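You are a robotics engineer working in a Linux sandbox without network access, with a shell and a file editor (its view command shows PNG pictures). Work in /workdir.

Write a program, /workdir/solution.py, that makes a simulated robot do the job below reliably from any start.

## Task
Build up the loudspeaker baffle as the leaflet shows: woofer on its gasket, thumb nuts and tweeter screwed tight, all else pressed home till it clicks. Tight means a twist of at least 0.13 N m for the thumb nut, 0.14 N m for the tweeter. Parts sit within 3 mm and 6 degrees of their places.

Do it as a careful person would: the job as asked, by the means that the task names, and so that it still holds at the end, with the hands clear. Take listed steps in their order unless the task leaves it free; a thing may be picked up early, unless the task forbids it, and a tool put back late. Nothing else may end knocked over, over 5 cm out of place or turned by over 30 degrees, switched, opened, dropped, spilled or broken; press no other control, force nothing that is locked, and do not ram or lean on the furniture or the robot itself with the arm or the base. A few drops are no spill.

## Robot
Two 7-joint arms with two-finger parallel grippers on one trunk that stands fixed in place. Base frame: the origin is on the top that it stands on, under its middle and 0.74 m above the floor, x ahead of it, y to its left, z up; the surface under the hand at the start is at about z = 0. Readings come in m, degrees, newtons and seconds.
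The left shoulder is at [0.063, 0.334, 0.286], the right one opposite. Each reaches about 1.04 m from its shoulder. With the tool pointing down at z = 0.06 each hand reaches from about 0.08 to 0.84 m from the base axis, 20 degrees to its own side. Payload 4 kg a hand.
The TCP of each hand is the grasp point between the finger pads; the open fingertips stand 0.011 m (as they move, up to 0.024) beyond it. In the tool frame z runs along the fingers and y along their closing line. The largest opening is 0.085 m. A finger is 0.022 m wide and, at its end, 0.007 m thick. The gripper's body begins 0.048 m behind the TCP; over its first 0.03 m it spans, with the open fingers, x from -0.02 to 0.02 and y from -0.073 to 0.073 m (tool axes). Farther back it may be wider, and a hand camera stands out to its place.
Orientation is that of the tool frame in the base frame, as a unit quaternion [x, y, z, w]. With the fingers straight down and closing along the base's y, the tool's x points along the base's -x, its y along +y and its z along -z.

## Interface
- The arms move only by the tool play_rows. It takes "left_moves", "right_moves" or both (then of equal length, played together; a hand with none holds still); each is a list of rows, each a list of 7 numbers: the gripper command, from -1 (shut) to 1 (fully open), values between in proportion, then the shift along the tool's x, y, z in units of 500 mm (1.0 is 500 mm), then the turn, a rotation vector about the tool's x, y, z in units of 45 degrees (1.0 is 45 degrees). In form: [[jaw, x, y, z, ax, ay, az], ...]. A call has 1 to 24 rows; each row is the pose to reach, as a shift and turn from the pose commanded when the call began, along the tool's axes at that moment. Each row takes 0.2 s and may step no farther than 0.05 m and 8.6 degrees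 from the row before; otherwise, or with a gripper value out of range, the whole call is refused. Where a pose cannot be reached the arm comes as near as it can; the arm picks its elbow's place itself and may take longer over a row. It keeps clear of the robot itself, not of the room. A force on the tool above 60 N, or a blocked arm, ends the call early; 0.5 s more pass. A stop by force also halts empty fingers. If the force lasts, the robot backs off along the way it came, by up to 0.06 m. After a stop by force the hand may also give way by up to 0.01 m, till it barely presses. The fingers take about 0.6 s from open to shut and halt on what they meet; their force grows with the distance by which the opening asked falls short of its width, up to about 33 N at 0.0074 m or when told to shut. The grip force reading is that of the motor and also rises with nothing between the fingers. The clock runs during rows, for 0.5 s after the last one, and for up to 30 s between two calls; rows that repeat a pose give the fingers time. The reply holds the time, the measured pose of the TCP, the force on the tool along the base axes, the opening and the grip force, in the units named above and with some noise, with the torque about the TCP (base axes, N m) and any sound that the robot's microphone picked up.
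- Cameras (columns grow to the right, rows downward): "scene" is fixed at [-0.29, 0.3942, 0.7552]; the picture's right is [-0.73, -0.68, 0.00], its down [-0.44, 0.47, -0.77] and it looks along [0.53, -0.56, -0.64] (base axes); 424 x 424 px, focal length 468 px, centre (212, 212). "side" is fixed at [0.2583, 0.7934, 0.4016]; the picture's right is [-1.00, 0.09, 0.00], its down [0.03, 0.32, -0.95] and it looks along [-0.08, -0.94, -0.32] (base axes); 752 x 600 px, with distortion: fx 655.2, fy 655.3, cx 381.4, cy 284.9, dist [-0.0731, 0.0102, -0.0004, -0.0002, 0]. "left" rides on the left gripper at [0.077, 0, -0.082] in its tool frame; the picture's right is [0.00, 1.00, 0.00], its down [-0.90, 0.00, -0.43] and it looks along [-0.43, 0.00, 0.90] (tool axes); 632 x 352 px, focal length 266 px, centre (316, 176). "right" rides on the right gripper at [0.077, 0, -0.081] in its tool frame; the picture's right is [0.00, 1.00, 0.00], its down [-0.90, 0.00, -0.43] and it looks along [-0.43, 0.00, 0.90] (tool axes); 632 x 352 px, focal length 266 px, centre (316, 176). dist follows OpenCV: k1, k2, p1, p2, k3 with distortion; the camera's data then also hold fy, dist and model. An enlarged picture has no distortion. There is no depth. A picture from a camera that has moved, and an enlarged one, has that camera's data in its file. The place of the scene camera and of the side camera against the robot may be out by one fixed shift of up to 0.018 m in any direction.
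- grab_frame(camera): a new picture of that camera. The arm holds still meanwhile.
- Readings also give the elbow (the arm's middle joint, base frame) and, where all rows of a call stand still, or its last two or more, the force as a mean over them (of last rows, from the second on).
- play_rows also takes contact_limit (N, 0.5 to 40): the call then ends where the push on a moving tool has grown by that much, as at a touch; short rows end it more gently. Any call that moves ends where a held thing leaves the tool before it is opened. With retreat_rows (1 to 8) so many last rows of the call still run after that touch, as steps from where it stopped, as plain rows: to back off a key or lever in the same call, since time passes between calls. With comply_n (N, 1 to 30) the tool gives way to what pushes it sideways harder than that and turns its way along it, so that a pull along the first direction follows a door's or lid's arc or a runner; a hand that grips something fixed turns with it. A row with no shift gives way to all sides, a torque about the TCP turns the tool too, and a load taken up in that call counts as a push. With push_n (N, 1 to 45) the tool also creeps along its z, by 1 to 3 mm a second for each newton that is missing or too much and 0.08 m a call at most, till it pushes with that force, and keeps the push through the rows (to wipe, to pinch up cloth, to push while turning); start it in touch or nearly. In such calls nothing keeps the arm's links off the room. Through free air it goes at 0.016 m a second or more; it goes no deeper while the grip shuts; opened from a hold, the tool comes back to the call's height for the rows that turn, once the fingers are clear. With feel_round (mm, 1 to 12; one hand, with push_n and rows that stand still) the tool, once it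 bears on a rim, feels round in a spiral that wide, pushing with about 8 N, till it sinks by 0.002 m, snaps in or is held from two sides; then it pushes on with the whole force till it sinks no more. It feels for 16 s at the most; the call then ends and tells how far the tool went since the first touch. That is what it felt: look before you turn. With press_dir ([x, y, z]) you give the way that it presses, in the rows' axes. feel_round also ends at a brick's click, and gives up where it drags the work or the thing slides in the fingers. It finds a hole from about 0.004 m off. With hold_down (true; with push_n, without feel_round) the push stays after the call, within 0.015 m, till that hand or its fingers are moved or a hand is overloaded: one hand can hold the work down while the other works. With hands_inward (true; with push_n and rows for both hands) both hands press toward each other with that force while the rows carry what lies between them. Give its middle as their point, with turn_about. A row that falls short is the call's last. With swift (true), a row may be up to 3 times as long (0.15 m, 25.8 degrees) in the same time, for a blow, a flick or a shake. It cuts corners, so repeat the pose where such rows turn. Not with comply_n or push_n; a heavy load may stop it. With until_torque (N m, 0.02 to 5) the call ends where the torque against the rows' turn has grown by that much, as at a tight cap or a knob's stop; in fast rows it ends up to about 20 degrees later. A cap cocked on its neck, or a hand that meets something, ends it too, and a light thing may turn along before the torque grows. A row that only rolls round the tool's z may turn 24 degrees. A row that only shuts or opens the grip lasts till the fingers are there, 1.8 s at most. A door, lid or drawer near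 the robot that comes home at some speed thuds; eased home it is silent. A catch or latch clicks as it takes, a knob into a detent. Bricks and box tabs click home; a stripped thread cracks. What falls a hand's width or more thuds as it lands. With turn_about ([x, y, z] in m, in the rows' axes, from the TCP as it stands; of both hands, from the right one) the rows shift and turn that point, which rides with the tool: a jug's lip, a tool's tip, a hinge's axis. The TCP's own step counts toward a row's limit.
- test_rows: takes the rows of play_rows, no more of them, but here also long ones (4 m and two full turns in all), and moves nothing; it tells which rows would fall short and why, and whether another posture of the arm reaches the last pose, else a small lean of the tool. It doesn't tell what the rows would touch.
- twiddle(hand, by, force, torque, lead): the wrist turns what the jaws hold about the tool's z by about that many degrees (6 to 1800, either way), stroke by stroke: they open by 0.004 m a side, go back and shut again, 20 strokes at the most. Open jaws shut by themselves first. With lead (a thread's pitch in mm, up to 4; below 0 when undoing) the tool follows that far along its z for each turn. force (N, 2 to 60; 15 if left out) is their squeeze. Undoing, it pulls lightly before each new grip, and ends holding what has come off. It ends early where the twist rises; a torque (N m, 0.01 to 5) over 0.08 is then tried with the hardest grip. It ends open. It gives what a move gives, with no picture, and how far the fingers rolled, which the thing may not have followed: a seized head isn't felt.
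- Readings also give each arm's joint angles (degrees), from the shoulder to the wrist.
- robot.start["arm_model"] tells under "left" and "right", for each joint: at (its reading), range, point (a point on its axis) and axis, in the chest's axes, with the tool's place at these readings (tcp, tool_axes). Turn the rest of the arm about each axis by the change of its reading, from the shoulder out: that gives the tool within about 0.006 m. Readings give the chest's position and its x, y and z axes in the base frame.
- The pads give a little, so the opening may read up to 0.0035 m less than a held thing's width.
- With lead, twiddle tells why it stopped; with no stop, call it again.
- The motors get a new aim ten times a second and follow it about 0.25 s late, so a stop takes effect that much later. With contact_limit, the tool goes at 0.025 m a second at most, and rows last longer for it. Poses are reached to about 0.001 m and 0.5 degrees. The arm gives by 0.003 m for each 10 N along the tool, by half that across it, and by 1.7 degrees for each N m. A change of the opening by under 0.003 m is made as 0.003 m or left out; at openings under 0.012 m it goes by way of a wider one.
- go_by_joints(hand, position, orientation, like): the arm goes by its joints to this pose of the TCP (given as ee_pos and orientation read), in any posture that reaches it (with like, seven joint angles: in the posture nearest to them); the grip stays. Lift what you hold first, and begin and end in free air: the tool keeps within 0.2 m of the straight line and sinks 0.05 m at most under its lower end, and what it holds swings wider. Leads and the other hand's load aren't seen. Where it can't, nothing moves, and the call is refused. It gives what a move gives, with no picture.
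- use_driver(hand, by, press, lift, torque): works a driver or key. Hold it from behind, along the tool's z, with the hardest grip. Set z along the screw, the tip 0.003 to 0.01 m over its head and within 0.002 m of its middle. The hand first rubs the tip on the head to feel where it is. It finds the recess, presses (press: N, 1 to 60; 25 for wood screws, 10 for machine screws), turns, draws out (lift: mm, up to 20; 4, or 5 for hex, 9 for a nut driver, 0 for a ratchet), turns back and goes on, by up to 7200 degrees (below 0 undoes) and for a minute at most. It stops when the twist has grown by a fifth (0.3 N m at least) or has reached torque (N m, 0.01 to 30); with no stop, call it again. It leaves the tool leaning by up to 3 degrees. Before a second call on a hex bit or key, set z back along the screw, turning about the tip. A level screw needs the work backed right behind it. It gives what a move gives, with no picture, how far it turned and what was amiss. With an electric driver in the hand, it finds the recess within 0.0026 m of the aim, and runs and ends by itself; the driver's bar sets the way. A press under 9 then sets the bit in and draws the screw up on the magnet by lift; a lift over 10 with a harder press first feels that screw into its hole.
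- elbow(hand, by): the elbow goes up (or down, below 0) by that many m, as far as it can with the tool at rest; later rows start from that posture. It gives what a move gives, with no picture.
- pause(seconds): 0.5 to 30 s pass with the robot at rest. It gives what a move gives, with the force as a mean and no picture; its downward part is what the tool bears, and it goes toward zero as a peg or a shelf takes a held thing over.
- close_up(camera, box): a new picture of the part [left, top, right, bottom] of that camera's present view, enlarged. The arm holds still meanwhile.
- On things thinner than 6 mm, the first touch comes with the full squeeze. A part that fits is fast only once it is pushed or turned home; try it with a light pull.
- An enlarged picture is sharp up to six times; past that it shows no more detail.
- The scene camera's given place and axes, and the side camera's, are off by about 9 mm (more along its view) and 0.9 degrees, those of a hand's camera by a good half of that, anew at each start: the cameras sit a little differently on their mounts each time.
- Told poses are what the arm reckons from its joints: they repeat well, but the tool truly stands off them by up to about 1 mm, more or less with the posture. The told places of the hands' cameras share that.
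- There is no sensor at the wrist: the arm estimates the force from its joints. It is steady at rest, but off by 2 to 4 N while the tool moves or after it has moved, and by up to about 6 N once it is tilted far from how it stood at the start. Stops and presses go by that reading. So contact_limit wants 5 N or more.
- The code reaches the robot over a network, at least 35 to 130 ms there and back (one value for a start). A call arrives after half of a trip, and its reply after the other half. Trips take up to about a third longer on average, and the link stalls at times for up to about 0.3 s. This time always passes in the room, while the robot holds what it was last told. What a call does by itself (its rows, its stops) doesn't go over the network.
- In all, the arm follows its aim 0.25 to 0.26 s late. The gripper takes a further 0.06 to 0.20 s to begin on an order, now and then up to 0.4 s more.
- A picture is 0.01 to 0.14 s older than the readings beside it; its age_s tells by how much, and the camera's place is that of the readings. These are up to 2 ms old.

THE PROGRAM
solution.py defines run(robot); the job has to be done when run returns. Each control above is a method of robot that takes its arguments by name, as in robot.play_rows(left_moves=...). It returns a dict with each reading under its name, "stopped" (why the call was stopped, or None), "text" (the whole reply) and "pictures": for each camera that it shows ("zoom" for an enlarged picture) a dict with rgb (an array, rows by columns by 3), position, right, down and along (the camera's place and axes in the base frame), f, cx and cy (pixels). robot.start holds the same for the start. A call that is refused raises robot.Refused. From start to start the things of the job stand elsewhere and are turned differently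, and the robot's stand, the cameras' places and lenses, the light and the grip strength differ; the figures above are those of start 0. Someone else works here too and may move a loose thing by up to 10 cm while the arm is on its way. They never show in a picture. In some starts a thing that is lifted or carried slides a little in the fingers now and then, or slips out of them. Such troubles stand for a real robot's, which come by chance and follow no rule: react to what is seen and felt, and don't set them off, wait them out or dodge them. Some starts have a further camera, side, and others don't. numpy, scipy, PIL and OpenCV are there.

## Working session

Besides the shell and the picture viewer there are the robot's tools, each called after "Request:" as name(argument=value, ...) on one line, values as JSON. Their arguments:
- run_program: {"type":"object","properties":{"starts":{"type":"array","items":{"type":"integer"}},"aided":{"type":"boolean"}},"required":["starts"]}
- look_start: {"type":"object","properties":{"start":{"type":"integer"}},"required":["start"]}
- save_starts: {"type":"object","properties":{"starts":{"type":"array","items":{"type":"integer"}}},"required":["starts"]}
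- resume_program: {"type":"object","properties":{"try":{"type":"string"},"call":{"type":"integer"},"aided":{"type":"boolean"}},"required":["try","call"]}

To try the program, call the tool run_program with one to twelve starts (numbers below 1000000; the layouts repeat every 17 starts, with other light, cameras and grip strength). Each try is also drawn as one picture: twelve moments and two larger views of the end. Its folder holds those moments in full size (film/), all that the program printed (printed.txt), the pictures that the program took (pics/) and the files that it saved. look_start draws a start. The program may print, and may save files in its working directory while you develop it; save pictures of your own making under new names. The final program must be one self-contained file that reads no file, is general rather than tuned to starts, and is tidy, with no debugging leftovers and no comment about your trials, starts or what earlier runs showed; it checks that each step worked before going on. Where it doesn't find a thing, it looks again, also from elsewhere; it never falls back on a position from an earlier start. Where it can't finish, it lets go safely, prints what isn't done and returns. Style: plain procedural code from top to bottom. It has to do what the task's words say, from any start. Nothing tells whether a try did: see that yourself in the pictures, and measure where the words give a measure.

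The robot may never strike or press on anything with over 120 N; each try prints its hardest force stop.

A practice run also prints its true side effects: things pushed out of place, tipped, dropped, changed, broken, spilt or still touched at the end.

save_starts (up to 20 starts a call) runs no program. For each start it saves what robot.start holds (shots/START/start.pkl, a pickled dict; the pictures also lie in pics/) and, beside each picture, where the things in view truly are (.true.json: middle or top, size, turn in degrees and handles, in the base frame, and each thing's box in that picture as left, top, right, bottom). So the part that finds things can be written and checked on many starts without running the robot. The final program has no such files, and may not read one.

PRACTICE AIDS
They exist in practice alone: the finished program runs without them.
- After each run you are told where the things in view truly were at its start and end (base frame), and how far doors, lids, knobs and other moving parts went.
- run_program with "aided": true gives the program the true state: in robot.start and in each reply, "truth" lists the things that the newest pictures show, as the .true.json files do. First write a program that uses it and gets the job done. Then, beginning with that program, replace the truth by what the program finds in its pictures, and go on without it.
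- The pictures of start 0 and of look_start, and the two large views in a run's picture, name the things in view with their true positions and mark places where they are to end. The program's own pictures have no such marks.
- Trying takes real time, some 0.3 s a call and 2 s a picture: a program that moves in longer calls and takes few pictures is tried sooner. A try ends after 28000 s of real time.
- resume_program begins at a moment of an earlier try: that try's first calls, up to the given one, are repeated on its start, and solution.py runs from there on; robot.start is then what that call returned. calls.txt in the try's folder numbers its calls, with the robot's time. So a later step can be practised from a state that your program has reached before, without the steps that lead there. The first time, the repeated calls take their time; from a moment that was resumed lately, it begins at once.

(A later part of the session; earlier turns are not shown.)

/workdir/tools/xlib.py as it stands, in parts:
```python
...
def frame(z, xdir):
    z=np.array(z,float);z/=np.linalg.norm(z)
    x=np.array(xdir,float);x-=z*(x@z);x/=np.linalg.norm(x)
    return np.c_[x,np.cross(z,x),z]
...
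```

View /workdir/pics/b.png

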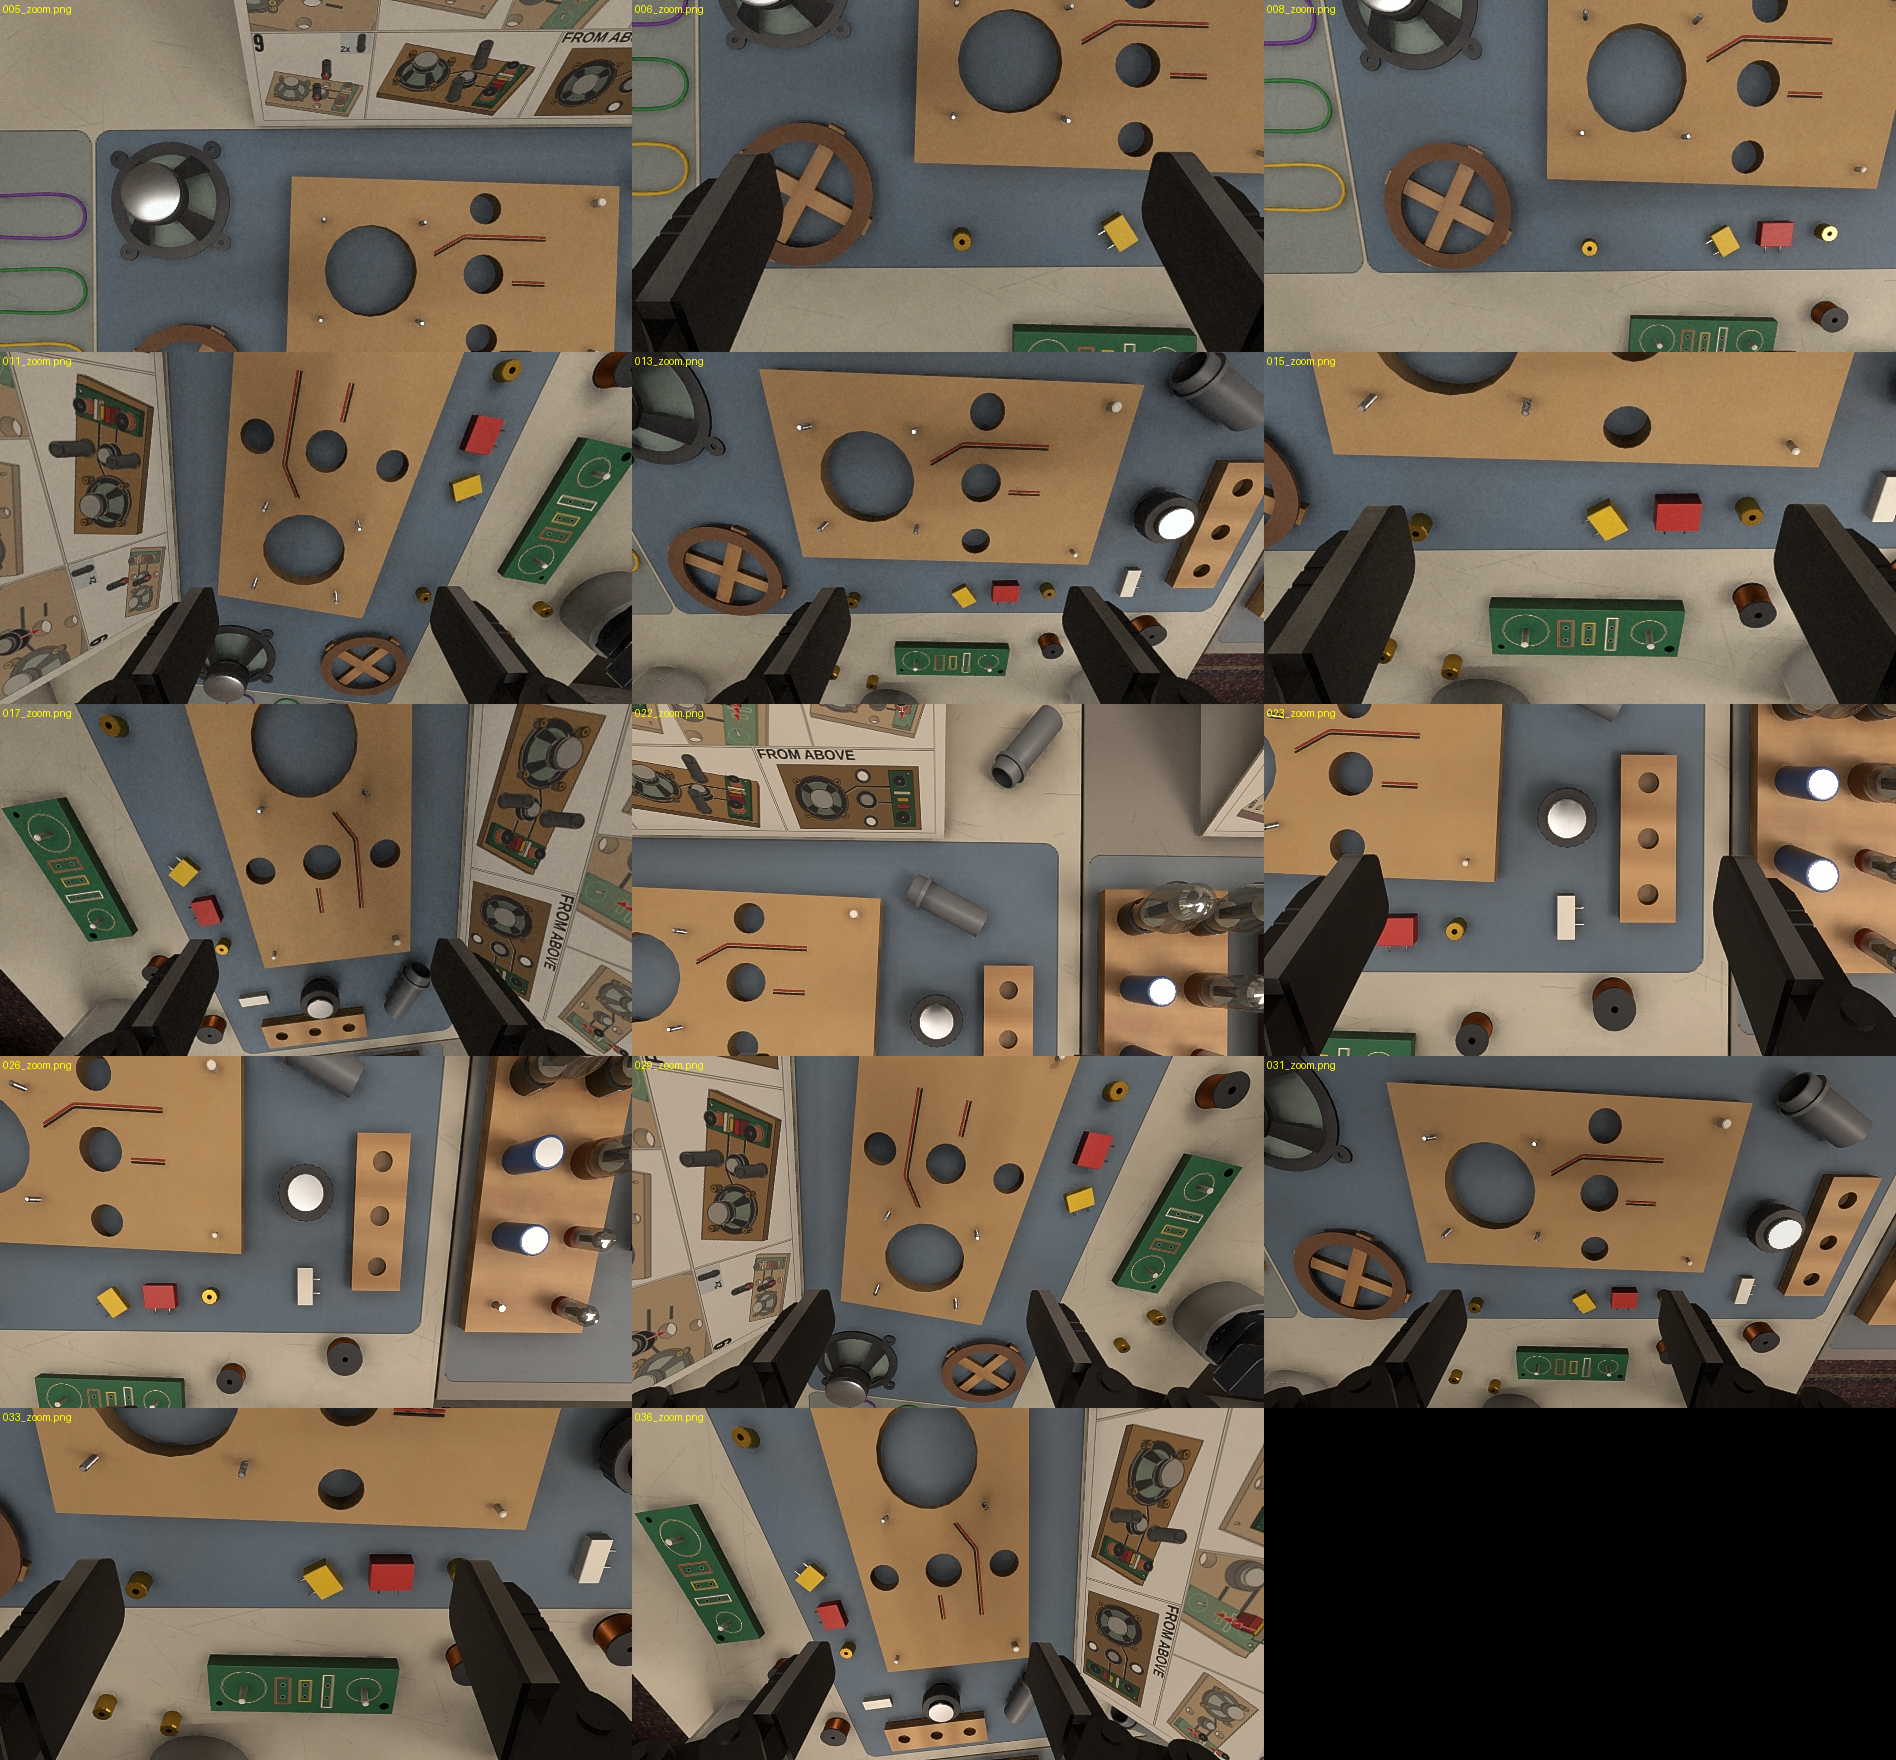

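```bash
mkdir -p /workdir/src; cd /workdir; cat > src/10_geometry.py <<'E'
import cv2
import numpy as np
from scipy.spatial.transform import Rotation

MM = 0.001
X, Y, Z = np.eye(3)


# ---------------------------------------------------------------- poses (4 x 4 matrices)

def pose(position=(0, 0, 0), turn=None):
    """A pose from a position and a rotation matrix."""
    out = np.eye(4)
    out[:3, 3] = position
    if turn is not None:
        out[:3, :3] = turn
    return out


def shift(x, y, z):
    return pose((x, y, z))


def spin(axis, degrees):
    return pose(turn=Rotation.from_rotvec(np.radians(degrees) * np.asarray(axis, float)).as_matrix())


def inverse(T):
    return pose(-T[:3, :3].T @ T[:3, 3], T[:3, :3].T)


def apply(T, points):
    return np.asarray(points) @ T[:3, :3].T + T[:3, 3]


def unit(v):
    v = np.asarray(v, float)
    return v / np.maximum(np.linalg.norm(v, axis=-1, keepdims=True), 1e-12)


def axes(z, x):
    """The rotation whose z is given and whose x is nearest to the given x."""
    z = unit(z)
    x = unit(x - z * np.dot(x, z))
    return np.column_stack([x, np.cross(z, x), z])


def nudge(step):
    """A pose from a shift (m) and a rotation vector (radians)."""
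    return pose(step[:3], cv2.Rodrigues(np.asarray(step[3:], float))[0])


def difference(A, B):
    """The shift and rotation vector that lead from A to B, in A's axes."""
    D = inverse(A) @ B
    return np.concatenate([D[:3, 3], Rotation.from_matrix(D[:3, :3]).as_rotvec()])


def apart(A, B):
    """Distance (m) and angle (degrees) between two poses."""
    d = difference(A, B)
    return np.linalg.norm(d[:3]), np.degrees(np.linalg.norm(d[3:]))


def heading(v):
    return np.degrees(np.arctan2(v[1], v[0]))


def wrap(degrees, period=360):
    return (degrees + period / 2) % period - period / 2


E
cat > src/30_edges.py <<'E'
# ---------------------------------------------------------------- fitting shapes to edges in a picture

def project(view, points):
    """Pixels (counted so that a pixel's middle is whole) of points given in the base frame."""
    p = (points - view["pose"][:3, 3]) @ view["pose"][:3, :3]
    return view["f"] * p[..., :2] / np.maximum(p[..., 2:], 0.01) + view["centre"]


def on_level(view, pixels, z):
    """The points at height z that these pixels show."""
    rays = np.concatenate([(np.asarray(pixels, float) - view["centre"]) / view["f"],
                           np.ones(np.shape(pixels)[:-1] + (1,))], -1) @ view["pose"][:3, :3].T
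    eye = view["pose"][:3, 3]
    return eye + rays * (z - eye[2]) / np.minimum(rays[..., 2:], -0.05)


def in_picture(view, pixels, border=2):
    rows, columns = view["rgb"].shape[:2]
    return ((pixels >= border) & (pixels < np.array([columns, rows]) - 1 - border)).all(-1)


def hidden(solids, points, eye, shrink=0.35 * MM):
    """Which points one of the solids hides from the eye (all in the solids' frame)."""
    rays = eye - points
    rays = np.where(np.abs(rays) < 1e-9, 1e-9, rays)
    out = np.zeros(len(points), bool)
    for kind, middle, half in solids:
        start, half = points - middle, np.maximum(half - shrink, 0.1 * MM)
        a, b = (-half - start) / rays, (half - start) / rays
        enter, leave = np.minimum(a, b), np.maximum(a, b)
        if kind == "drum":
            qa = (rays[:, :2] ** 2).sum(1)
            qb = (rays[:, :2] * start[:, :2]).sum(1)
            room = qb ** 2 - qa * ((start[:, :2] ** 2).sum(1) - half[0] ** 2)
            root = np.where(room > 0, np.sqrt(np.abs(room)), -1.0)
            enter[:, 0] = enter[:, 1] = (-qb - root) / qa
            leave[:, 0] = leave[:, 1] = (-qb + root) / qa
        out |= np.maximum(enter.max(1), 0) < np.minimum(leave.min(1), 1)
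    return out


def line_points(a, b, step):
    n = max(int(np.linalg.norm(b - a) / step), 1)
    t = (np.arange(n)[:, None] + 1) / (n + 1)
    return a + t * (b - a), np.tile(unit(b - a), (n, 1))


def ring_points(middle, radius, step):
    a = np.linspace(0, 2 * np.pi, max(int(2 * np.pi * radius / step), 10), endpoint=False)
    out = np.column_stack([np.cos(a), np.sin(a), 0 * a])
    return middle + radius * out, np.cross(Z, out)


def outline(shape, eye, step):
    """Points on the edges of a shape that the eye sees, with the edges' directions (shape's frame)."""
    found = [ring_points(m, r, step) for m, r in shape.get("rings", [])]
    found += [line_points(a, b, step) for a, b in shape.get("lines", [])]
    for kind, middle, half in shape["solids"]:
        if kind == "drum":
            found += [ring_points(middle + s * half[2] * Z, half[0], step) for s in (-1, 1)]
            toward = (eye - middle) * (1, 1, 0)
            cosine = half[0] / max(np.linalg.norm(toward), 1e-6)
            for s in (-1, 1) if cosine < 0.8 else ():
                side = half[0] * (cosine * unit(toward) + s * np.sqrt(1 - cosine ** 2) * np.cross(Z, unit(toward)))
                found.append(line_points(middle + side - half[2] * Z, middle + side + half[2] * Z, step))
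        elif kind == "box":
            rounding = shape.get("rounding", 0)
            for along, a, b in ((X, Y, Z), (Y, Z, X), (Z, X, Y)):
                for a, b in ((a, b), (-a, b), (a, -b), (-a, -b)):
                    edge = middle + (a + b) * (half - rounding)
                    seen = [np.dot(eye - edge, n) > 0 for n in (a, b)]
                    if any(seen):
                        out = unit(a + b) if all(seen) else unit(np.cross(along, eye - edge))
                        edge = edge + rounding * out * np.sign(np.dot(out, a + b))
                        found.append(line_points(edge - along * half, edge + along * half, step))
    points, directions = (np.concatenate(v) for v in zip(*found))
    keep = ~hidden(shape["solids"], points, eye)
    return points[keep], directions[keep]


def visible_edges(view, shape, T, screens=(), spacing=5):
    """The outline of a shape at T as far as the picture shows it; screens are (solids, pose) in front of it."""
    eye = view["pose"][:3, 3]
    step = spacing * np.linalg.norm(T[:3, 3] - eye) / view["f"]
    points, directions = outline(shape, apply(inverse(T), eye), step)
    world = apply(T, points)
    keep = in_picture(view, project(view, world))
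    for solids, S in [*screens, *view["screens"]]:
        back = inverse(S)
        keep &= ~hidden(solids, apply(back, world), apply(back, eye), -0.5 * MM)
    return points[keep], directions[keep]


def pixels_and_normals(view, T, points, directions):
    pixels = project(view, apply(T, points))
    along = unit(project(view, apply(T, points + 1e-4 * directions)) - pixels)
    return pixels, along[:, ::-1] * (1, -1)


def edge_field(view, blur):
    """Per pixel the direction of the edge (angle doubled), of length near 1 where an edge is clear."""
    blur = round(blur, 1)
    if blur not in view["fields"]:
        soft = cv2.GaussianBlur(np.sqrt(view["rgb"] + 20), (0, 0), blur)
        gx, gy = (cv2.Sobel(soft, cv2.CV_32F, a, 1 - a, scale=blur / 8) for a in (1, 0))
        xx, yy, xy = (gx * gx).sum(2), (gy * gy).sum(2), (gx * gy).sum(2)
        floor = 4 * np.median((xx + yy)[::4, ::4]) + 0.012
        view["fields"][blur] = np.dstack([xx - yy, 2 * xy]) / (xx + yy + floor)[..., None]
    return view["fields"][blur]


def edge_scores(view, poses, points, directions, blur):
    """For each of many poses, how well the picture's edges follow the outline (-1 to 1)."""
    field = edge_field(view, blur)
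    turns, places = poses[:, :3, :3].transpose(0, 2, 1), poses[:, None, :3, 3]
    pixels = project(view, points @ turns + places)
    along = unit(project(view, (points + 1e-4 * directions) @ turns + places) - pixels)
    inside = in_picture(view, pixels, 0)
    at = np.where(inside[..., None], np.rint(pixels), 0).astype(int)
    g = field[at[..., 1], at[..., 0]]
    fit = g[..., 0] * (along[..., 1] ** 2 - along[..., 0] ** 2) - 2 * g[..., 1] * along[..., 0] * along[..., 1]
    return (fit * inside).mean(1)


def nearest_edges(view, pixels, normals, reach):
    """Along each normal, the offset of the best edge within reach (pixels) and how clear it is (0 to 1)."""
    offsets = np.arange(-np.ceil(reach) - 4, np.ceil(reach) + 4.1, 0.5)
    strip = 0
    for side in (-1.5, -0.5, 0.5, 1.5):
        at = (pixels + side * normals[:, ::-1] * (1, -1))[:, None] + offsets[:, None] * normals[:, None]
        strip = strip + cv2.remap(view["rgb"], at.astype(np.float32), None, cv2.INTER_LINEAR,
                                  borderMode=cv2.BORDER_REPLICATE) / 4
    t = np.arange(-6, 7)
    slope = t * np.exp(-t ** 2 / 8.0)
    strength = np.linalg.norm(cv2.filter2D(strip, -1, (slope / slope[7:].sum())[None]), axis=2)
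    clear = strength ** 2 / (strength ** 2 + 10.0 ** 2)
    peak = (strength >= np.roll(strength, 1, 1)) & (strength > np.roll(strength, -1, 1))
    merit = peak * (np.abs(offsets) <= reach) * clear * strength ** 0.3 * np.exp(-(offsets / reach) ** 2)
    best = np.clip(merit.argmax(1), 1, len(offsets) - 2)
    rows = np.arange(len(pixels))
    a, b, c = (strength[rows, best + k] for k in (-1, 0, 1))
    exact = offsets[best] + 0.5 * np.clip(0.5 * (c - a) / np.maximum(2 * b - a - c, 1e-6), -1, 1)
    return exact, np.where(merit[rows, best] > 0, clear[rows, best], 0)


def refine(view, shape, T, frame, freedom, screens=(), reaches=(6, 4, 3, 2.5, 2, 2)):
    """Move the shape onto the picture's edges.

    freedom tells how far it may be off along (m) and about (radians) the axes of frame.
    Returns its pose and the share of its outline that lies on edges.
    """
    free = np.flatnonzero(freedom)
    basis = np.eye(6)[free] * np.asarray(freedom)[free, None]
    local, total, share = inverse(frame) @ T, np.zeros(len(free)), 0.0
    for reach in reaches:
        points, directions = visible_edges(view, shape, T, screens)
        if len(points) < 12:
            return T, 0.0
        pixels, normals = pixels_and_normals(view, T, points, directions)
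        offsets, clear = nearest_edges(view, pixels, normals, reach)
        moved = [project(view, apply(frame @ nudge((total + 0.01 * e) @ basis) @ local, points))
                 for e in np.eye(len(free))]
        J = np.column_stack([100 * ((m - pixels) * normals).sum(1) for m in moved])
        step = np.zeros(len(free))
        for _ in range(4):
            weight = clear / (1 + ((offsets - J @ step) / (0.3 * reach)) ** 2) ** 2 / 9
            step = np.linalg.solve(J.T * weight @ J + np.eye(len(free)), J.T * weight @ offsets - total)
        total += step
        T = frame @ nudge(total @ basis) @ local
        share = np.mean((clear > 0.4) & (np.abs(offsets - J @ step) < 1.5))
    return T, share


E
cat > tools/off.py <<'E'
import pickle,glob,json,sys
np_opts=dict(precision=4,suppress=True,linewidth=200)
for f in ('10_geometry','30_edges'): exec(open(f'/workdir/src/{f}.py').read())
np.set_printoptions(**np_opts)
def box(x0,x1,y0,y1,z0,z1): return ('box',np.array([x0+x1,y0+y1,z0+z1])*MM/2,np.array([x1-x0,y1-y0,z1-z0])*MM/2)
def drum(r,z0,z1,x=0,y=0): return ('drum',np.array([x,y,(z0+z1)/2])*MM,np.array([r,r,(z1-z0)/2])*MM)
def ring(r,z,x=0,y=0): return (np.array([x,y,z])*MM,r*MM)
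def mkview(pic,corr=np.eye(4)):
    Rm=Rotation.from_matrix(np.column_stack([pic['right'],pic['down'],pic['along']])).as_matrix()
    P=pose(pic['position'],Rm)
    return dict(told=P,pose=P@corr,f=pic['f'],centre=np.array([pic['cx'],pic['cy']])-0.5,rgb=pic['rgb'].astype(np.float32),fields={},screens=[])
def loadpic(path):
    d=json.load(open(path[:-4]+'.json'));d['rgb']=cv2.imread(path)[...,::-1];return d
def ortho(v,T,x0,x1,y0,y1,z,res):
    xs=np.arange(x0,x1,res);ys=np.arange(y1,y0,-res)
    G=np.stack(np.broadcast_arrays(xs[None],ys[:,None],z),-1)*MM
    return cv2.remap(v['rgb'],project(v,apply(T,G)).astype(np.float32),None,cv2.INTER_CUBIC).clip(0,255).astype(np.uint8)
def draw(v,shape,T,scale=1,screens=(),im=None,col=(0,255,0)):
    if im is None: im=cv2.resize(v['rgb'].astype(np.uint8),None,fx=scale,fy=scale,interpolation=cv2.INTER_CUBIC)
    p,d=visible_edges(v,shape,T,screens)
    for u in project(v,apply(T,p)): cv2.circle(im,tuple(np.rint(((u+.5)*scale-.5)*8).astype(int)),6,col,-1,cv2.LINE_AA,3)
    return im
def save(name,ims,cols=1):
    h=max(i.shape[0] for i in ims);w=max(i.shape[1] for i in ims)
    W=np.zeros((h*((len(ims)+cols-1)//cols),w*cols,3),np.uint8)
    for k,i in enumerate(ims): W[(k//cols)*h:(k//cols)*h+i.shape[0],(k%cols)*w:(k%cols)*w+i.shape[1]]=i
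    cv2.imwrite('/workdir/pics/'+name,W[...,::-1])
from scipy.optimize import least_squares
def bundle(items,x0,sig,reaches=(12,8,5,3,2,2),verbose=True):
    """items(x)-> list of (view, shape, T); topology must not depend on x strongly"""
    x=np.array(x0,float);sig=np.array(sig,float)
    for reach in reaches:
        obs=[]
        base=items(x)
        for v,sh,T in base:
            p,d=visible_edges(v,sh,T)
            if len(p)<3: obs.append(None);continue
            px,n=pixels_and_normals(v,T,p,d)
            o,c=nearest_edges(v,px,n,reach); obs.append((p,px,n,o,c))
        from scipy.spatial import cKDTree
        J=[]
        for k in range(len(x)):
            e=np.zeros(len(x));e[k]=sig[k]*0.002;col=[]
            for (v,sh,T),(v0,sh0,T0),ob in zip(items(x+e),base,obs):
                if ob is None: continue
                p,px,n,o,c=ob
                eye=v0['pose'][:3,3];step=5*np.linalg.norm(T0[:3,3]-eye)/v0['f']
                q,_=outline(sh,apply(inverse(T0),eye),step)
                dist,i=cKDTree(q).query(p);q=np.where(dist[:,None]<1e-4,q[i],p)
                col.append(((project(v,apply(T,q))-px)*n).sum(1)/0.002)
            J.append(np.concatenate(col))
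        J=np.array(J).T;o=np.concatenate([ob[3] for ob in obs if ob]);c=np.concatenate([ob[4] for ob in obs if ob])
        st=np.zeros(len(x));tot=(x-x0)/sig
        for _ in range(6):
            w=c/(1+((o-J@st)/(0.3*reach))**2)**2/4
            H=J.T*w@J+np.eye(len(x));st=np.linalg.solve(H,J.T*w@o-tot)
        x=x+st*sig
    r=o-J@st;k=0
    if verbose:
        s=[]
        for ob in obs:
            if ob is None: continue
            n=len(ob[3]);rr=r[k:k+n];cc=c[k:k+n];k+=n;s.append('%d:%.2f/%.2f'%(n,np.mean((abs(rr)<1)&(cc>.4)),np.median(abs(rr[cc>.4]))))
        print(' '.join(s))
    return x,np.sqrt(np.diag(np.linalg.inv(H)))*sig
E
cat > /tmp/cal.py <<'E'
exec(open('/workdir/tools/off.py').read())
log=pickle.load(open('/workdir/runs/004_start0/log.pkl','rb'))
shots=[l for l in log if l[0]!='go']
views=[(l[1],l[0],mkview(l[3])) for l in shots if l[0]!='fing2']
def baffle(top): return dict(solids=[],lines=[(np.array(a)*MM,np.array(b)*MM) for a,b in (((-160,-90,top),(160,-90,top)),((-160,90,top),(160,90,top)),((-160,-90,top),(-160,90,top)),((160,-90,top),(160,90,top)))],rings=[])
def items(x):
    T=shift(x[0],x[1],x[2])@spin(Z,x[3])
    C={'left':nudge(x[4:10]),'right':nudge(x[10:16])}
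    return [(dict(v,pose=v['told']@C[h]),baffle(0),T) for h,n,v in views]
x,s=bundle(items,[.389,-.099,.016,-92]+[0]*12,[.003,.003,.003,1]+[.005]*3+[.01]*3+[.005]*3+[.01]*3,(20,14,10,8,5,3,2,2))
print(x,s)
pickle.dump(x,open('/tmp/cal0.pkl','wb'))
it=items(x)
ims=[ortho(it[k][0],it[k][2],-170,170,-100,100,0,0.25) for k in (4,9)]
for im in ims:
    for gx in range(-160,170,20): cv2.line(im,((gx+170)*4,0),((gx+170)*4,800),(255,255,255),1) if gx%40==0 else None
    for gy in range(-80,100,40): cv2.line(im,(0,(100-gy)*4),(1360,(100-gy)*4),(255,255,255),1)
save('a.png',ims)
E
python3 /tmp/cal.py
```

```text
123:1.00/0.11 96:0.89/0.16 101:1.00/0.13 144:1.00/0.19 200:1.00/0.08 143:0.87/0.82 69:1.00/0.09 70:0.87/0.30 71:0.62/0.39 144:0.15/1.68 194:1.00/0.07 142:0.75/0.17
[  0.3887  -0.0979   0.0184 -92.0922  -0.0034  -0.0002   0.0109  -0.0002  -0.0004   0.0035   0.0034  -0.0018   0.0009   0.0043   0.0153  -0.0095] [0.0002 0.0002 0.0007 0.0818 0.0005 0.001  0.0006 0.0023 0.0015 0.0014 0.0012 0.0011 0.0006 0.003  0.0033 0.0017]
```

View /workdir/pics/a.png

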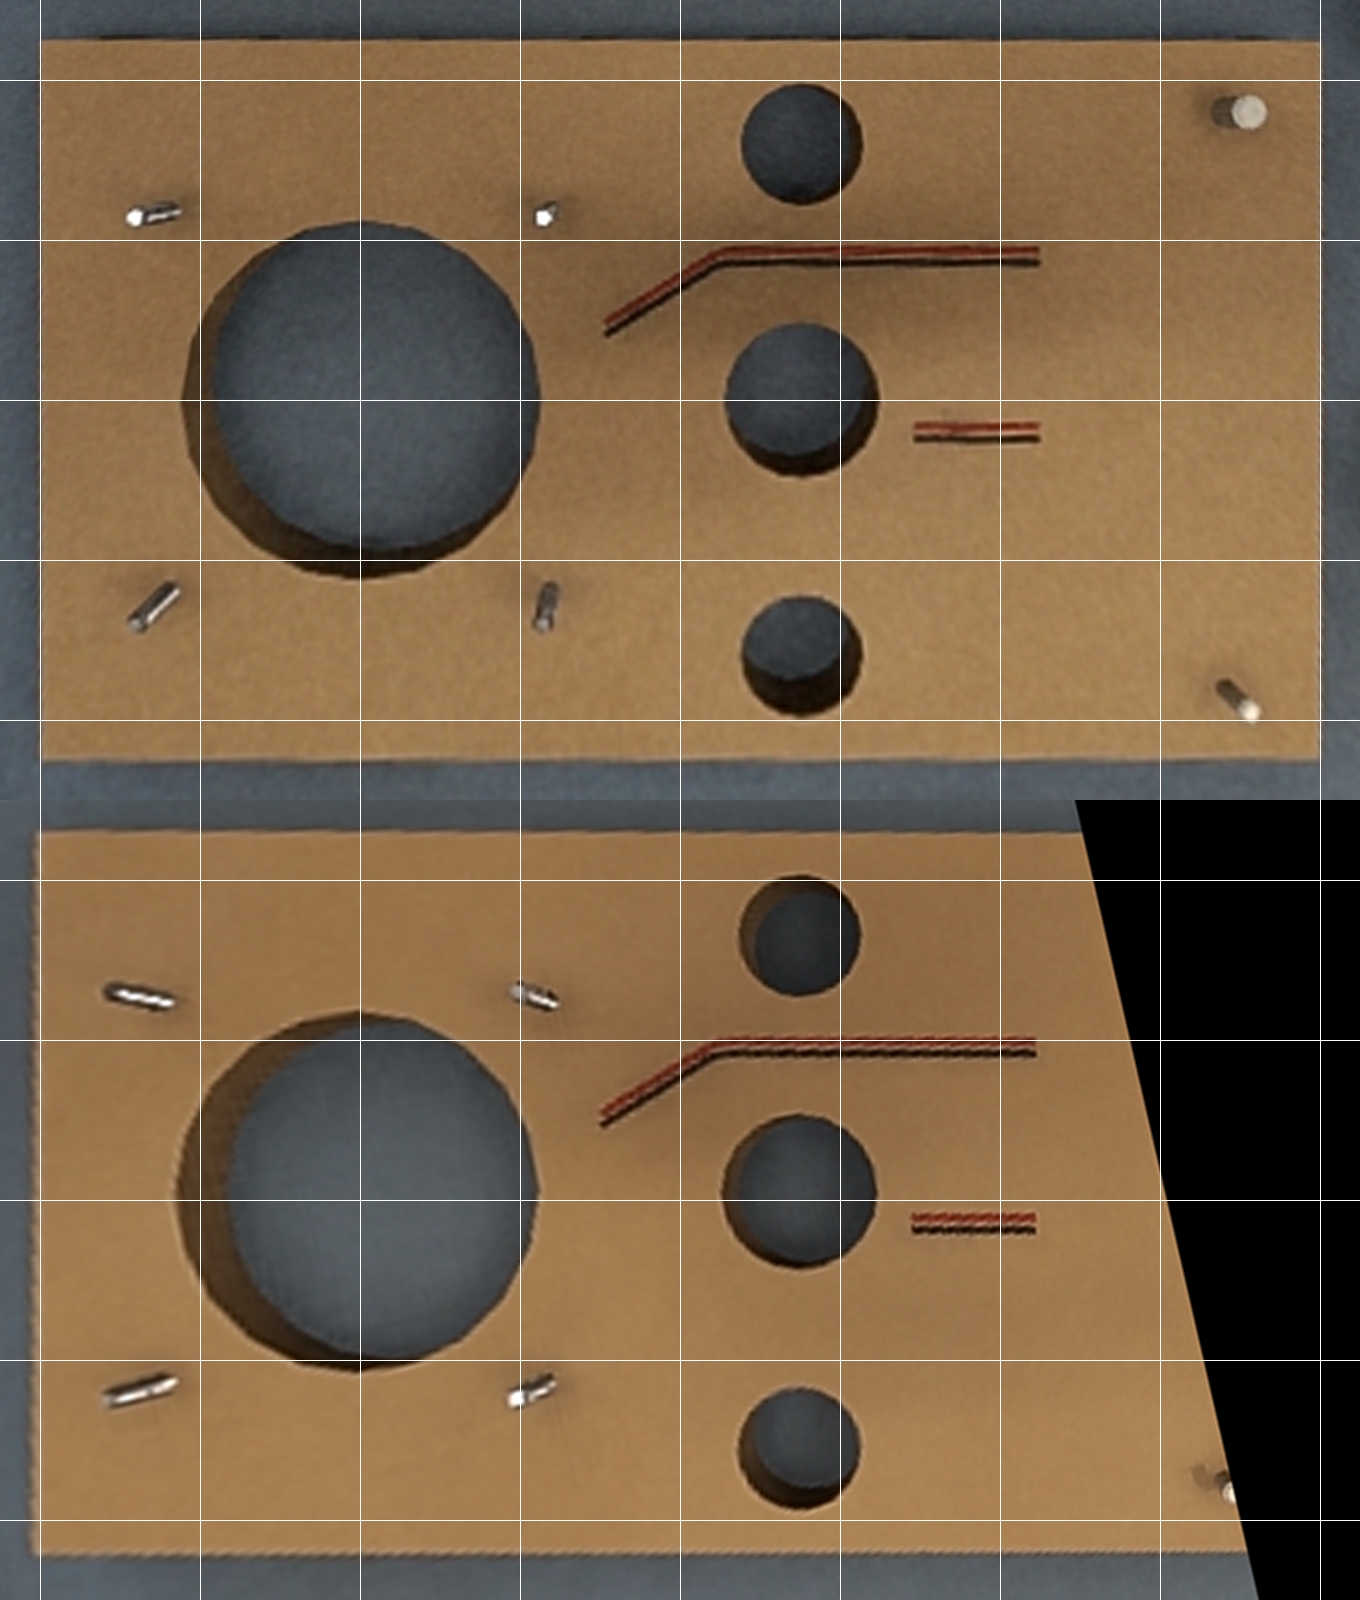

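```bash
cd /workdir; cat > /tmp/m.py <<'E'
exec(open('/workdir/tools/off.py').read())
for s in (0,2):
    log=pickle.load(open(f'/workdir/runs/004_start{s}/log.pkl','rb'))
    if s==0: print(log[2][2].keys(), log[2][2]['text'])
    for l in log:
        h=l[1]
        if l[0]=='go': T=pose(l[2][h+'_ee_pos'],Rotation.from_quat(l[2][h+'_orientation']).as_matrix()); C=pose(*l[3]); continue
        v=mkview(l[3]); M=inverse(T)@v['told']
        print(s,h,l[0],M[:3,3]*1000,np.degrees(Rotation.from_matrix(M[:3,:3]).as_rotvec()).round(2),'world off',(v['told'][:3,3]-apply(T,[.077,0,-.0817]))*1000,l[3]['age_s'])
E
python3 /tmp/m.py
```

```text
dict_keys(['stopped', 'text', '1.50 times; it has an f, cx and cy of its own', 'truth']) 1.50 times; it has an f, cx and cy of its own
0 left far [ 76.3018   0.1939 -81.7572] [-19.93 -20.04  88.41] world off [-0.6554 -0.1923 -0.2486] 0.029
0 left fing [ 76.3448   0.1936 -81.8475] [-19.93 -20.03  88.41] world off [-0.6554 -0.1923 -0.1486] 0.041
0 left near [ 75.9796   0.0706 -81.3738] [-19.92 -20.07  88.31] world off [-0.9575 -0.0683 -0.4807] 0.041
0 left cal-80 [ 76.6464   0.9944 -81.8012] [-19.95 -19.93  88.4 ] world off [-1.0415  0.1725  0.0979] 0.04
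0 left cal0 [ 75.8999   0.2144 -81.2999] [-19.92 -20.03  88.39] world off [-1.0997 -0.2174 -0.3997] 0.037
0 left fing2 [ 75.9999   0.2146 -81.2999] [-19.92 -20.03  88.4 ] world off [-0.9997 -0.2174 -0.3997] 0.043
0 left cal80 [ 76.819   -0.9942 -81.3679] [-19.97 -19.97  88.35] world off [-1.0087 -0.0004 -0.3378] 0.04
0 right far [ 77.6463   1.079  -82.1288] [-19.88 -20.    88.37] world off [ 0.3973 -1.0789  0.6663] 0.036
0 right fing [ 77.7796   1.0789 -82.1762] [-19.87 -20.01  88.38] world off [ 0.4973 -1.0789  0.7663] 0.042
0 right near [ 77.4352   0.8663 -81.7265] [-19.97 -19.92  88.42] world off [ 0.4275 -0.8656  0.0931] 0.021
0 right cal-80 [ 77.899   -0.1549 -81.9616] [-19.98 -19.93  88.37] world off [ 0.3064 -0.8583  0.2647] 0.036
0 right cal0 [ 77.1384   0.9723 -81.7509] [-19.84 -19.95  88.32] world off [ 0.1366 -0.9723  0.0545] 0.047
0 right fing2 [ 77.0384   0.9725 -81.7507] [-19.85 -19.95  88.33] world off [ 0.0366 -0.9723  0.0545] 0.04
0 right cal80 [ 75.9219   0.6655 -81.9792] [-19.93 -19.95  88.32] world off [ 0.4612 -1.1797  0.2808] 0.037
2 left far [ 77.4499  -0.2627 -81.3561] [-19.89 -19.76  88.37] world off [ 0.553   0.2653 -0.116 ] 0.035
2 left fing [ 77.5832  -0.2624 -81.4032] [-19.89 -19.76  88.37] world off [ 0.653   0.2653 -0.016 ] 0.035
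2 left near [ 78.304   -0.8537 -80.7084] [-19.99 -20.02  88.31] world off [ 1.4426  0.8502 -0.7801] 0.043
2 left cal-80 [ 76.45    -1.1172 -81.3568] [-19.92 -19.94  88.32] world off [ 1.0049  0.7383 -0.3372] 0.036
2 left cal0 [ 77.8614  -0.5111 -81.3444] [-19.94 -19.86  88.29] world off [ 0.8642  0.5077 -0.3538] 0.029
2 left fing2 [ 77.8614  -0.5111 -81.3444] [-19.94 -19.86  88.3 ] world off [ 0.8642  0.5077 -0.3538] 0.029
2 left cal80 [ 77.492    0.8799 -81.3801] [-20.19 -19.88  88.27] world off [ 0.9538  0.3284 -0.3181] 0.036
2 right far [ 76.0459  -0.2049 -81.5621] [-19.86 -19.85  88.33] world off [-0.8024  0.2074 -0.5334] 0.036
2 right fing [ 76.089   -0.1052 -81.6526] [-19.86 -19.85  88.33] world off [-0.8024  0.1074 -0.4334] 0.036
2 right near [ 75.6832  -0.4259 -81.4216] [-19.86 -19.82  88.29] world off [-1.2574  0.4251 -0.4806] 0.024
2 right cal-80 [ 75.668    0.7613 -81.1171] [-19.8  -19.99  88.29] world off [-0.9856  1.177  -0.5804] 0.037
2 right cal0 [ 75.8358  -0.5413 -81.2528] [-19.9  -19.84  88.3 ] world off [-1.163   0.5451 -0.446 ] 0.034
2 right fing2 [ 75.8354  -0.6413 -81.253 ] [-19.9  -19.84  88.3 ] world off [-1.163   0.6451 -0.446 ] 0.047
2 right cal80 [ 77.0372  -0.8381 -81.1017] [-20.1  -19.83  88.36] world off [-0.818   0.1777 -0.601 ] 0.054
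```

```bash
cd /workdir; cat > /tmp/cal.py <<'E'
exec(open('/workdir/tools/off.py').read())
def L(a,b): return (np.array(a)*MM,np.array(b)*MM)
def baffle(top,d=(-80,44.5,30.5,19.2,64,15.2)): return dict(solids=[],lines=[L(a,b) for a,b in (((-160,-90,top),(160,-90,top)),((-160,90,top),(160,90,top)),((-160,-90,top),(-160,90,top)),((160,-90,top),(160,90,top)))],rings=[ring(d[1],top,d[0]),ring(d[3],top,d[2]),ring(d[5],top,d[2],d[4]),ring(d[5],top,d[2],-d[4])])
MOUNT=pose([.077,0,-.0817],np.array([[0,1,0],[-0.9025,0,-0.4308],[-0.4308,0,0.9025]]).T)
MOUNT[:3,:3]=Rotation.from_matrix(MOUNT[:3,:3]).as_matrix()
res={}
for s,b in ((0,(.389,-.099,-92)),(2,(.372,-.29,-90)),(3,(.322,-.04,-90))):
    log=pickle.load(open(f'/workdir/runs/004_start{s}/log.pkl','rb'))
    for hand in('left','right'):
        views=[]
        for l in log:
            h=l[1]
            if h!=hand: continue
            if l[0]=='go': T=pose(l[2][h+'_ee_pos'],Rotation.from_quat(l[2][h+'_orientation']).as_matrix()); continue
            if l[0][:4]=='fing': continue
            v=mkview(l[3]); v['tool']=T@MOUNT; views.append(v)
        for mode in('told','tool'):
            def items(x):
                T=shift(x[0],x[1],x[2])@spin(Z,x[3])
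                return [(dict(v,pose=v[mode]@nudge(x[4:10])),baffle(0,x[10:16]),T) for v in views]
            print(s,hand,mode,end=' ')
            x,sg=bundle(items,[b[0],b[1],.018,b[2]]+[0]*6+[-80,44.5,30.5,19.2,64,15.2],[.003,.003,.003,1]+[.008]*3+[.01]*3+[.5]*6,(24,20,14,10,8,5,3,2,2))
            print('   ',((x[:3]-[b[0],b[1],0])*1000).round(2),round(x[3],2),(x[4:7]*1000).round(1),np.degrees(x[7:10]).round(2),x[10:].round(2))
            res[s,hand,mode]=x
pickle.dump(res,open('/tmp/cal.pkl','wb'))
E
python3 /tmp/cal.py
```

```text
0 left told 230:1.00/0.07 204:1.00/0.08 262:1.00/0.10 318:1.00/0.09 244:1.00/0.09
    [-0.85  0.59 17.96] -92.15 [-3.4  0.1 11.6] [-0.01  0.04  0.27] [-79.96  44.64  30.17  19.24  64.05  15.15]
0 left tool 230:1.00/0.10 204:1.00/0.09 262:1.00/0.09 318:1.00/0.08 244:1.00/0.11
    [ 0.21  0.48 17.82] -92.08 [-2.6 -0.4 12. ] [-0.03 -0.09  0.16] [-79.91  44.64  30.2   19.23  64.02  15.14]
0 right told 140:1.00/0.10 134:1.00/0.28 257:1.00/0.15 307:1.00/0.13 244:1.00/0.09
    [ 0.98  0.27 20.4 ] -92.23 [ 4.2 -1.8 -1.2] [ 0.31  0.88 -0.38] [-79.87  44.64  30.22  19.24  64.01  15.16]
0 right tool 140:1.00/0.09 136:0.42/1.24 257:1.00/0.12 307:1.00/0.14 244:1.00/0.09
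    [ 0.64  1.01 19.96] -92.24 [ 5.5 -1.3 -0.9] [ 0.52  0.67 -0.49] [-79.94  44.66  30.23  19.25  64.03  15.17]
2 left told 210:0.99/0.15 222:1.00/0.14 254:0.99/0.07 305:1.00/0.14 242:1.00/0.11
    [ 1.34  0.45 16.98] -90.09 [-3.2  0.6  1.1] [0.32 0.14 0.14] [-80.09  44.62  30.05  19.22  64.02  15.14]
2 left tool 210:0.99/0.15 223:1.00/0.29 254:0.99/0.12 305:1.00/0.11 242:1.00/0.16
    [-0.22  0.13 16.99] -89.81 [-2.4 -0.3  1.5] [ 0.16  0.12 -0.26] [-80.01  44.62  30.12  19.21  64.    15.14]
2 right told 146:0.95/0.11 145:1.00/0.09 242:1.00/0.07 291:1.00/0.10 228:0.97/0.09
    [ 0.2   0.83 19.24] -89.94 [  6.7   5.5 -13.7] [-0.64 -0.08  0.  ] [-79.95  44.51  30.08  19.13  64.    15.02]
2 right tool 146:0.96/0.08 145:1.00/0.07 242:1.00/0.07 291:1.00/0.10 228:0.97/0.08
    [ 0.29  0.41 18.42] -89.93 [  6.9   5.7 -12.1] [-0.52 -0.06 -0.09] [-79.91  44.52  30.12  19.13  64.    15.02]
3 left told 168:0.95/0.06 291:1.00/0.08 249:0.99/0.09 302:1.00/0.10 234:1.00/0.09
    [-0.15  1.42 17.71] -89.99 [-2.8  7.5 -2.4] [-0.09  0.08  0.17] [-79.9   44.51  30.16  19.11  63.95  15.  ]
3 left tool 168:0.95/0.12 291:1.00/0.11 249:0.99/0.07 301:1.00/0.11 233:1.00/0.13
    [ 0.33  0.42 18.48] -89.99 [-2.7  7.7 -2.7] [0.21 0.01 0.23] [-79.93  44.51  30.09  19.1   63.98  15.  ]
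3 right told 107:1.00/0.10 199:1.00/0.10 247:1.00/0.08 294:1.00/0.08 239:1.00/0.06
    [ 0.25  0.07 18.1 ] -89.99 [ 0.8 -4.5 -8.8] [-0.22 -0.31 -0.14] [-79.93  44.67  30.24  19.26  64.04  15.17]
3 right tool 107:1.00/0.06 198:1.00/0.07 247:1.00/0.07 294:1.00/0.09 239:1.00/0.06
    [ 0.28  0.03 16.34] -89.9 [ 1.  -4.8 -7.2] [-0.13 -0.35 -0.11] [-80.02  44.63  30.06  19.25  64.03  15.16]
```

```bash
cd /workdir; cat >> tools/off.py <<'E'
def L(a,b): return (np.array(a)*MM,np.array(b)*MM)
MOUNT=pose([.077,0,-.0817],Rotation.from_matrix(np.array([[0,1,0],[-0.9025,0,-0.4308],[-0.4308,0,0.9025]]).T).as_matrix())
def baffle0(top=18): return dict(solids=[],lines=[L(a,b) for a,b in (((-160,-90,top),(160,-90,top)),((-160,90,top),(160,90,top)),((-160,-90,top),(-160,90,top)),((160,-90,top),(160,90,top)))],rings=[ring(44.6,top,-80),ring(19.2,top,30),ring(15.1,top,30,64),ring(15.1,top,30,-64)])
E
cat > /tmp/fing.py <<'E'
exec(open('/workdir/tools/off.py').read())
res=pickle.load(open('/tmp/cal.pkl','rb'))
data=[]
for s,b in ((0,(.389,-.099,-92)),(2,(.372,-.29,-90)),(3,(.322,-.04,-90))):
    log=pickle.load(open(f'/workdir/runs/004_start{s}/log.pkl','rb'))
    for hand in('left','right'):
        views=[mkview(l[3]) for l in log if l[1]==hand and l[0][:3] in('far','nea','cal')]
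        fv=[mkview(l[3]) for l in log if l[1]==hand and l[0][:4]=='fing']
        def items(x):
            return [(dict(v,pose=v['told']@nudge(x[4:10])),baffle0(),shift(x[0],x[1],x[2])@spin(Z,x[3])) for v in views]
        x0=res[s,hand,'told'][:10].copy();x0[2]=0
        x,sg=bundle(items,x0,[.003,.003,.0001,1]+[.008]*3+[.01]*3,(8,5,3,2,2))
        print(s,hand,(x[4:7]*1000).round(1),np.degrees(x[7:10]).round(2))
        data.append((s,hand,x,views,fv))
pickle.dump(data,open('/tmp/data.pkl','wb'))
ims=[]
for s,hand,x,views,fv in data[:4]:
    v=dict(fv[1],pose=MOUNT@nudge(x[4:10]));v['rgb']=255*(v['rgb']/255)**.6
    ims.append(draw(v,dict(solids=[box(-11,11,42.6,49.6,-26,11),box(-11,11,-49.6,-42.6,-26,11)]),np.eye(4),2)[150:])
save('a.png',ims,1)
E
python3 /tmp/fing.py
```

```text
223:1.00/0.07 196:1.00/0.09 246:1.00/0.11 299:1.00/0.09 230:1.00/0.08
0 left [-3.5  0.1 11.6] [-0.01  0.06  0.27]
134:1.00/0.20 130:0.60/0.82 241:1.00/0.16 287:1.00/0.09 229:1.00/0.06
0 right [ 4.5 -2.5  0.9] [ 0.38  0.88 -0.62]
202:0.99/0.20 215:1.00/0.20 239:0.99/0.08 287:1.00/0.15 228:1.00/0.10
2 left [-3.3  1.3  0.3] [0.39 0.15 0.1 ]
141:0.96/0.26 142:1.00/0.15 227:1.00/0.08 273:1.00/0.11 215:0.97/0.11
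2 right [  6.7   4.7 -12.7] [-0.71 -0.07 -0.05]
161:0.94/0.08 282:1.00/0.08 234:0.99/0.10 283:1.00/0.13 219:1.00/0.08
3 left [-2.9  7.7 -2.6] [-0.07  0.09  0.17]
103:1.00/0.09 191:1.00/0.08 233:1.00/0.12 276:1.00/0.10 225:1.00/0.05
3 right [ 0.9 -4.7 -8.7] [-0.25 -0.32 -0.13]
```

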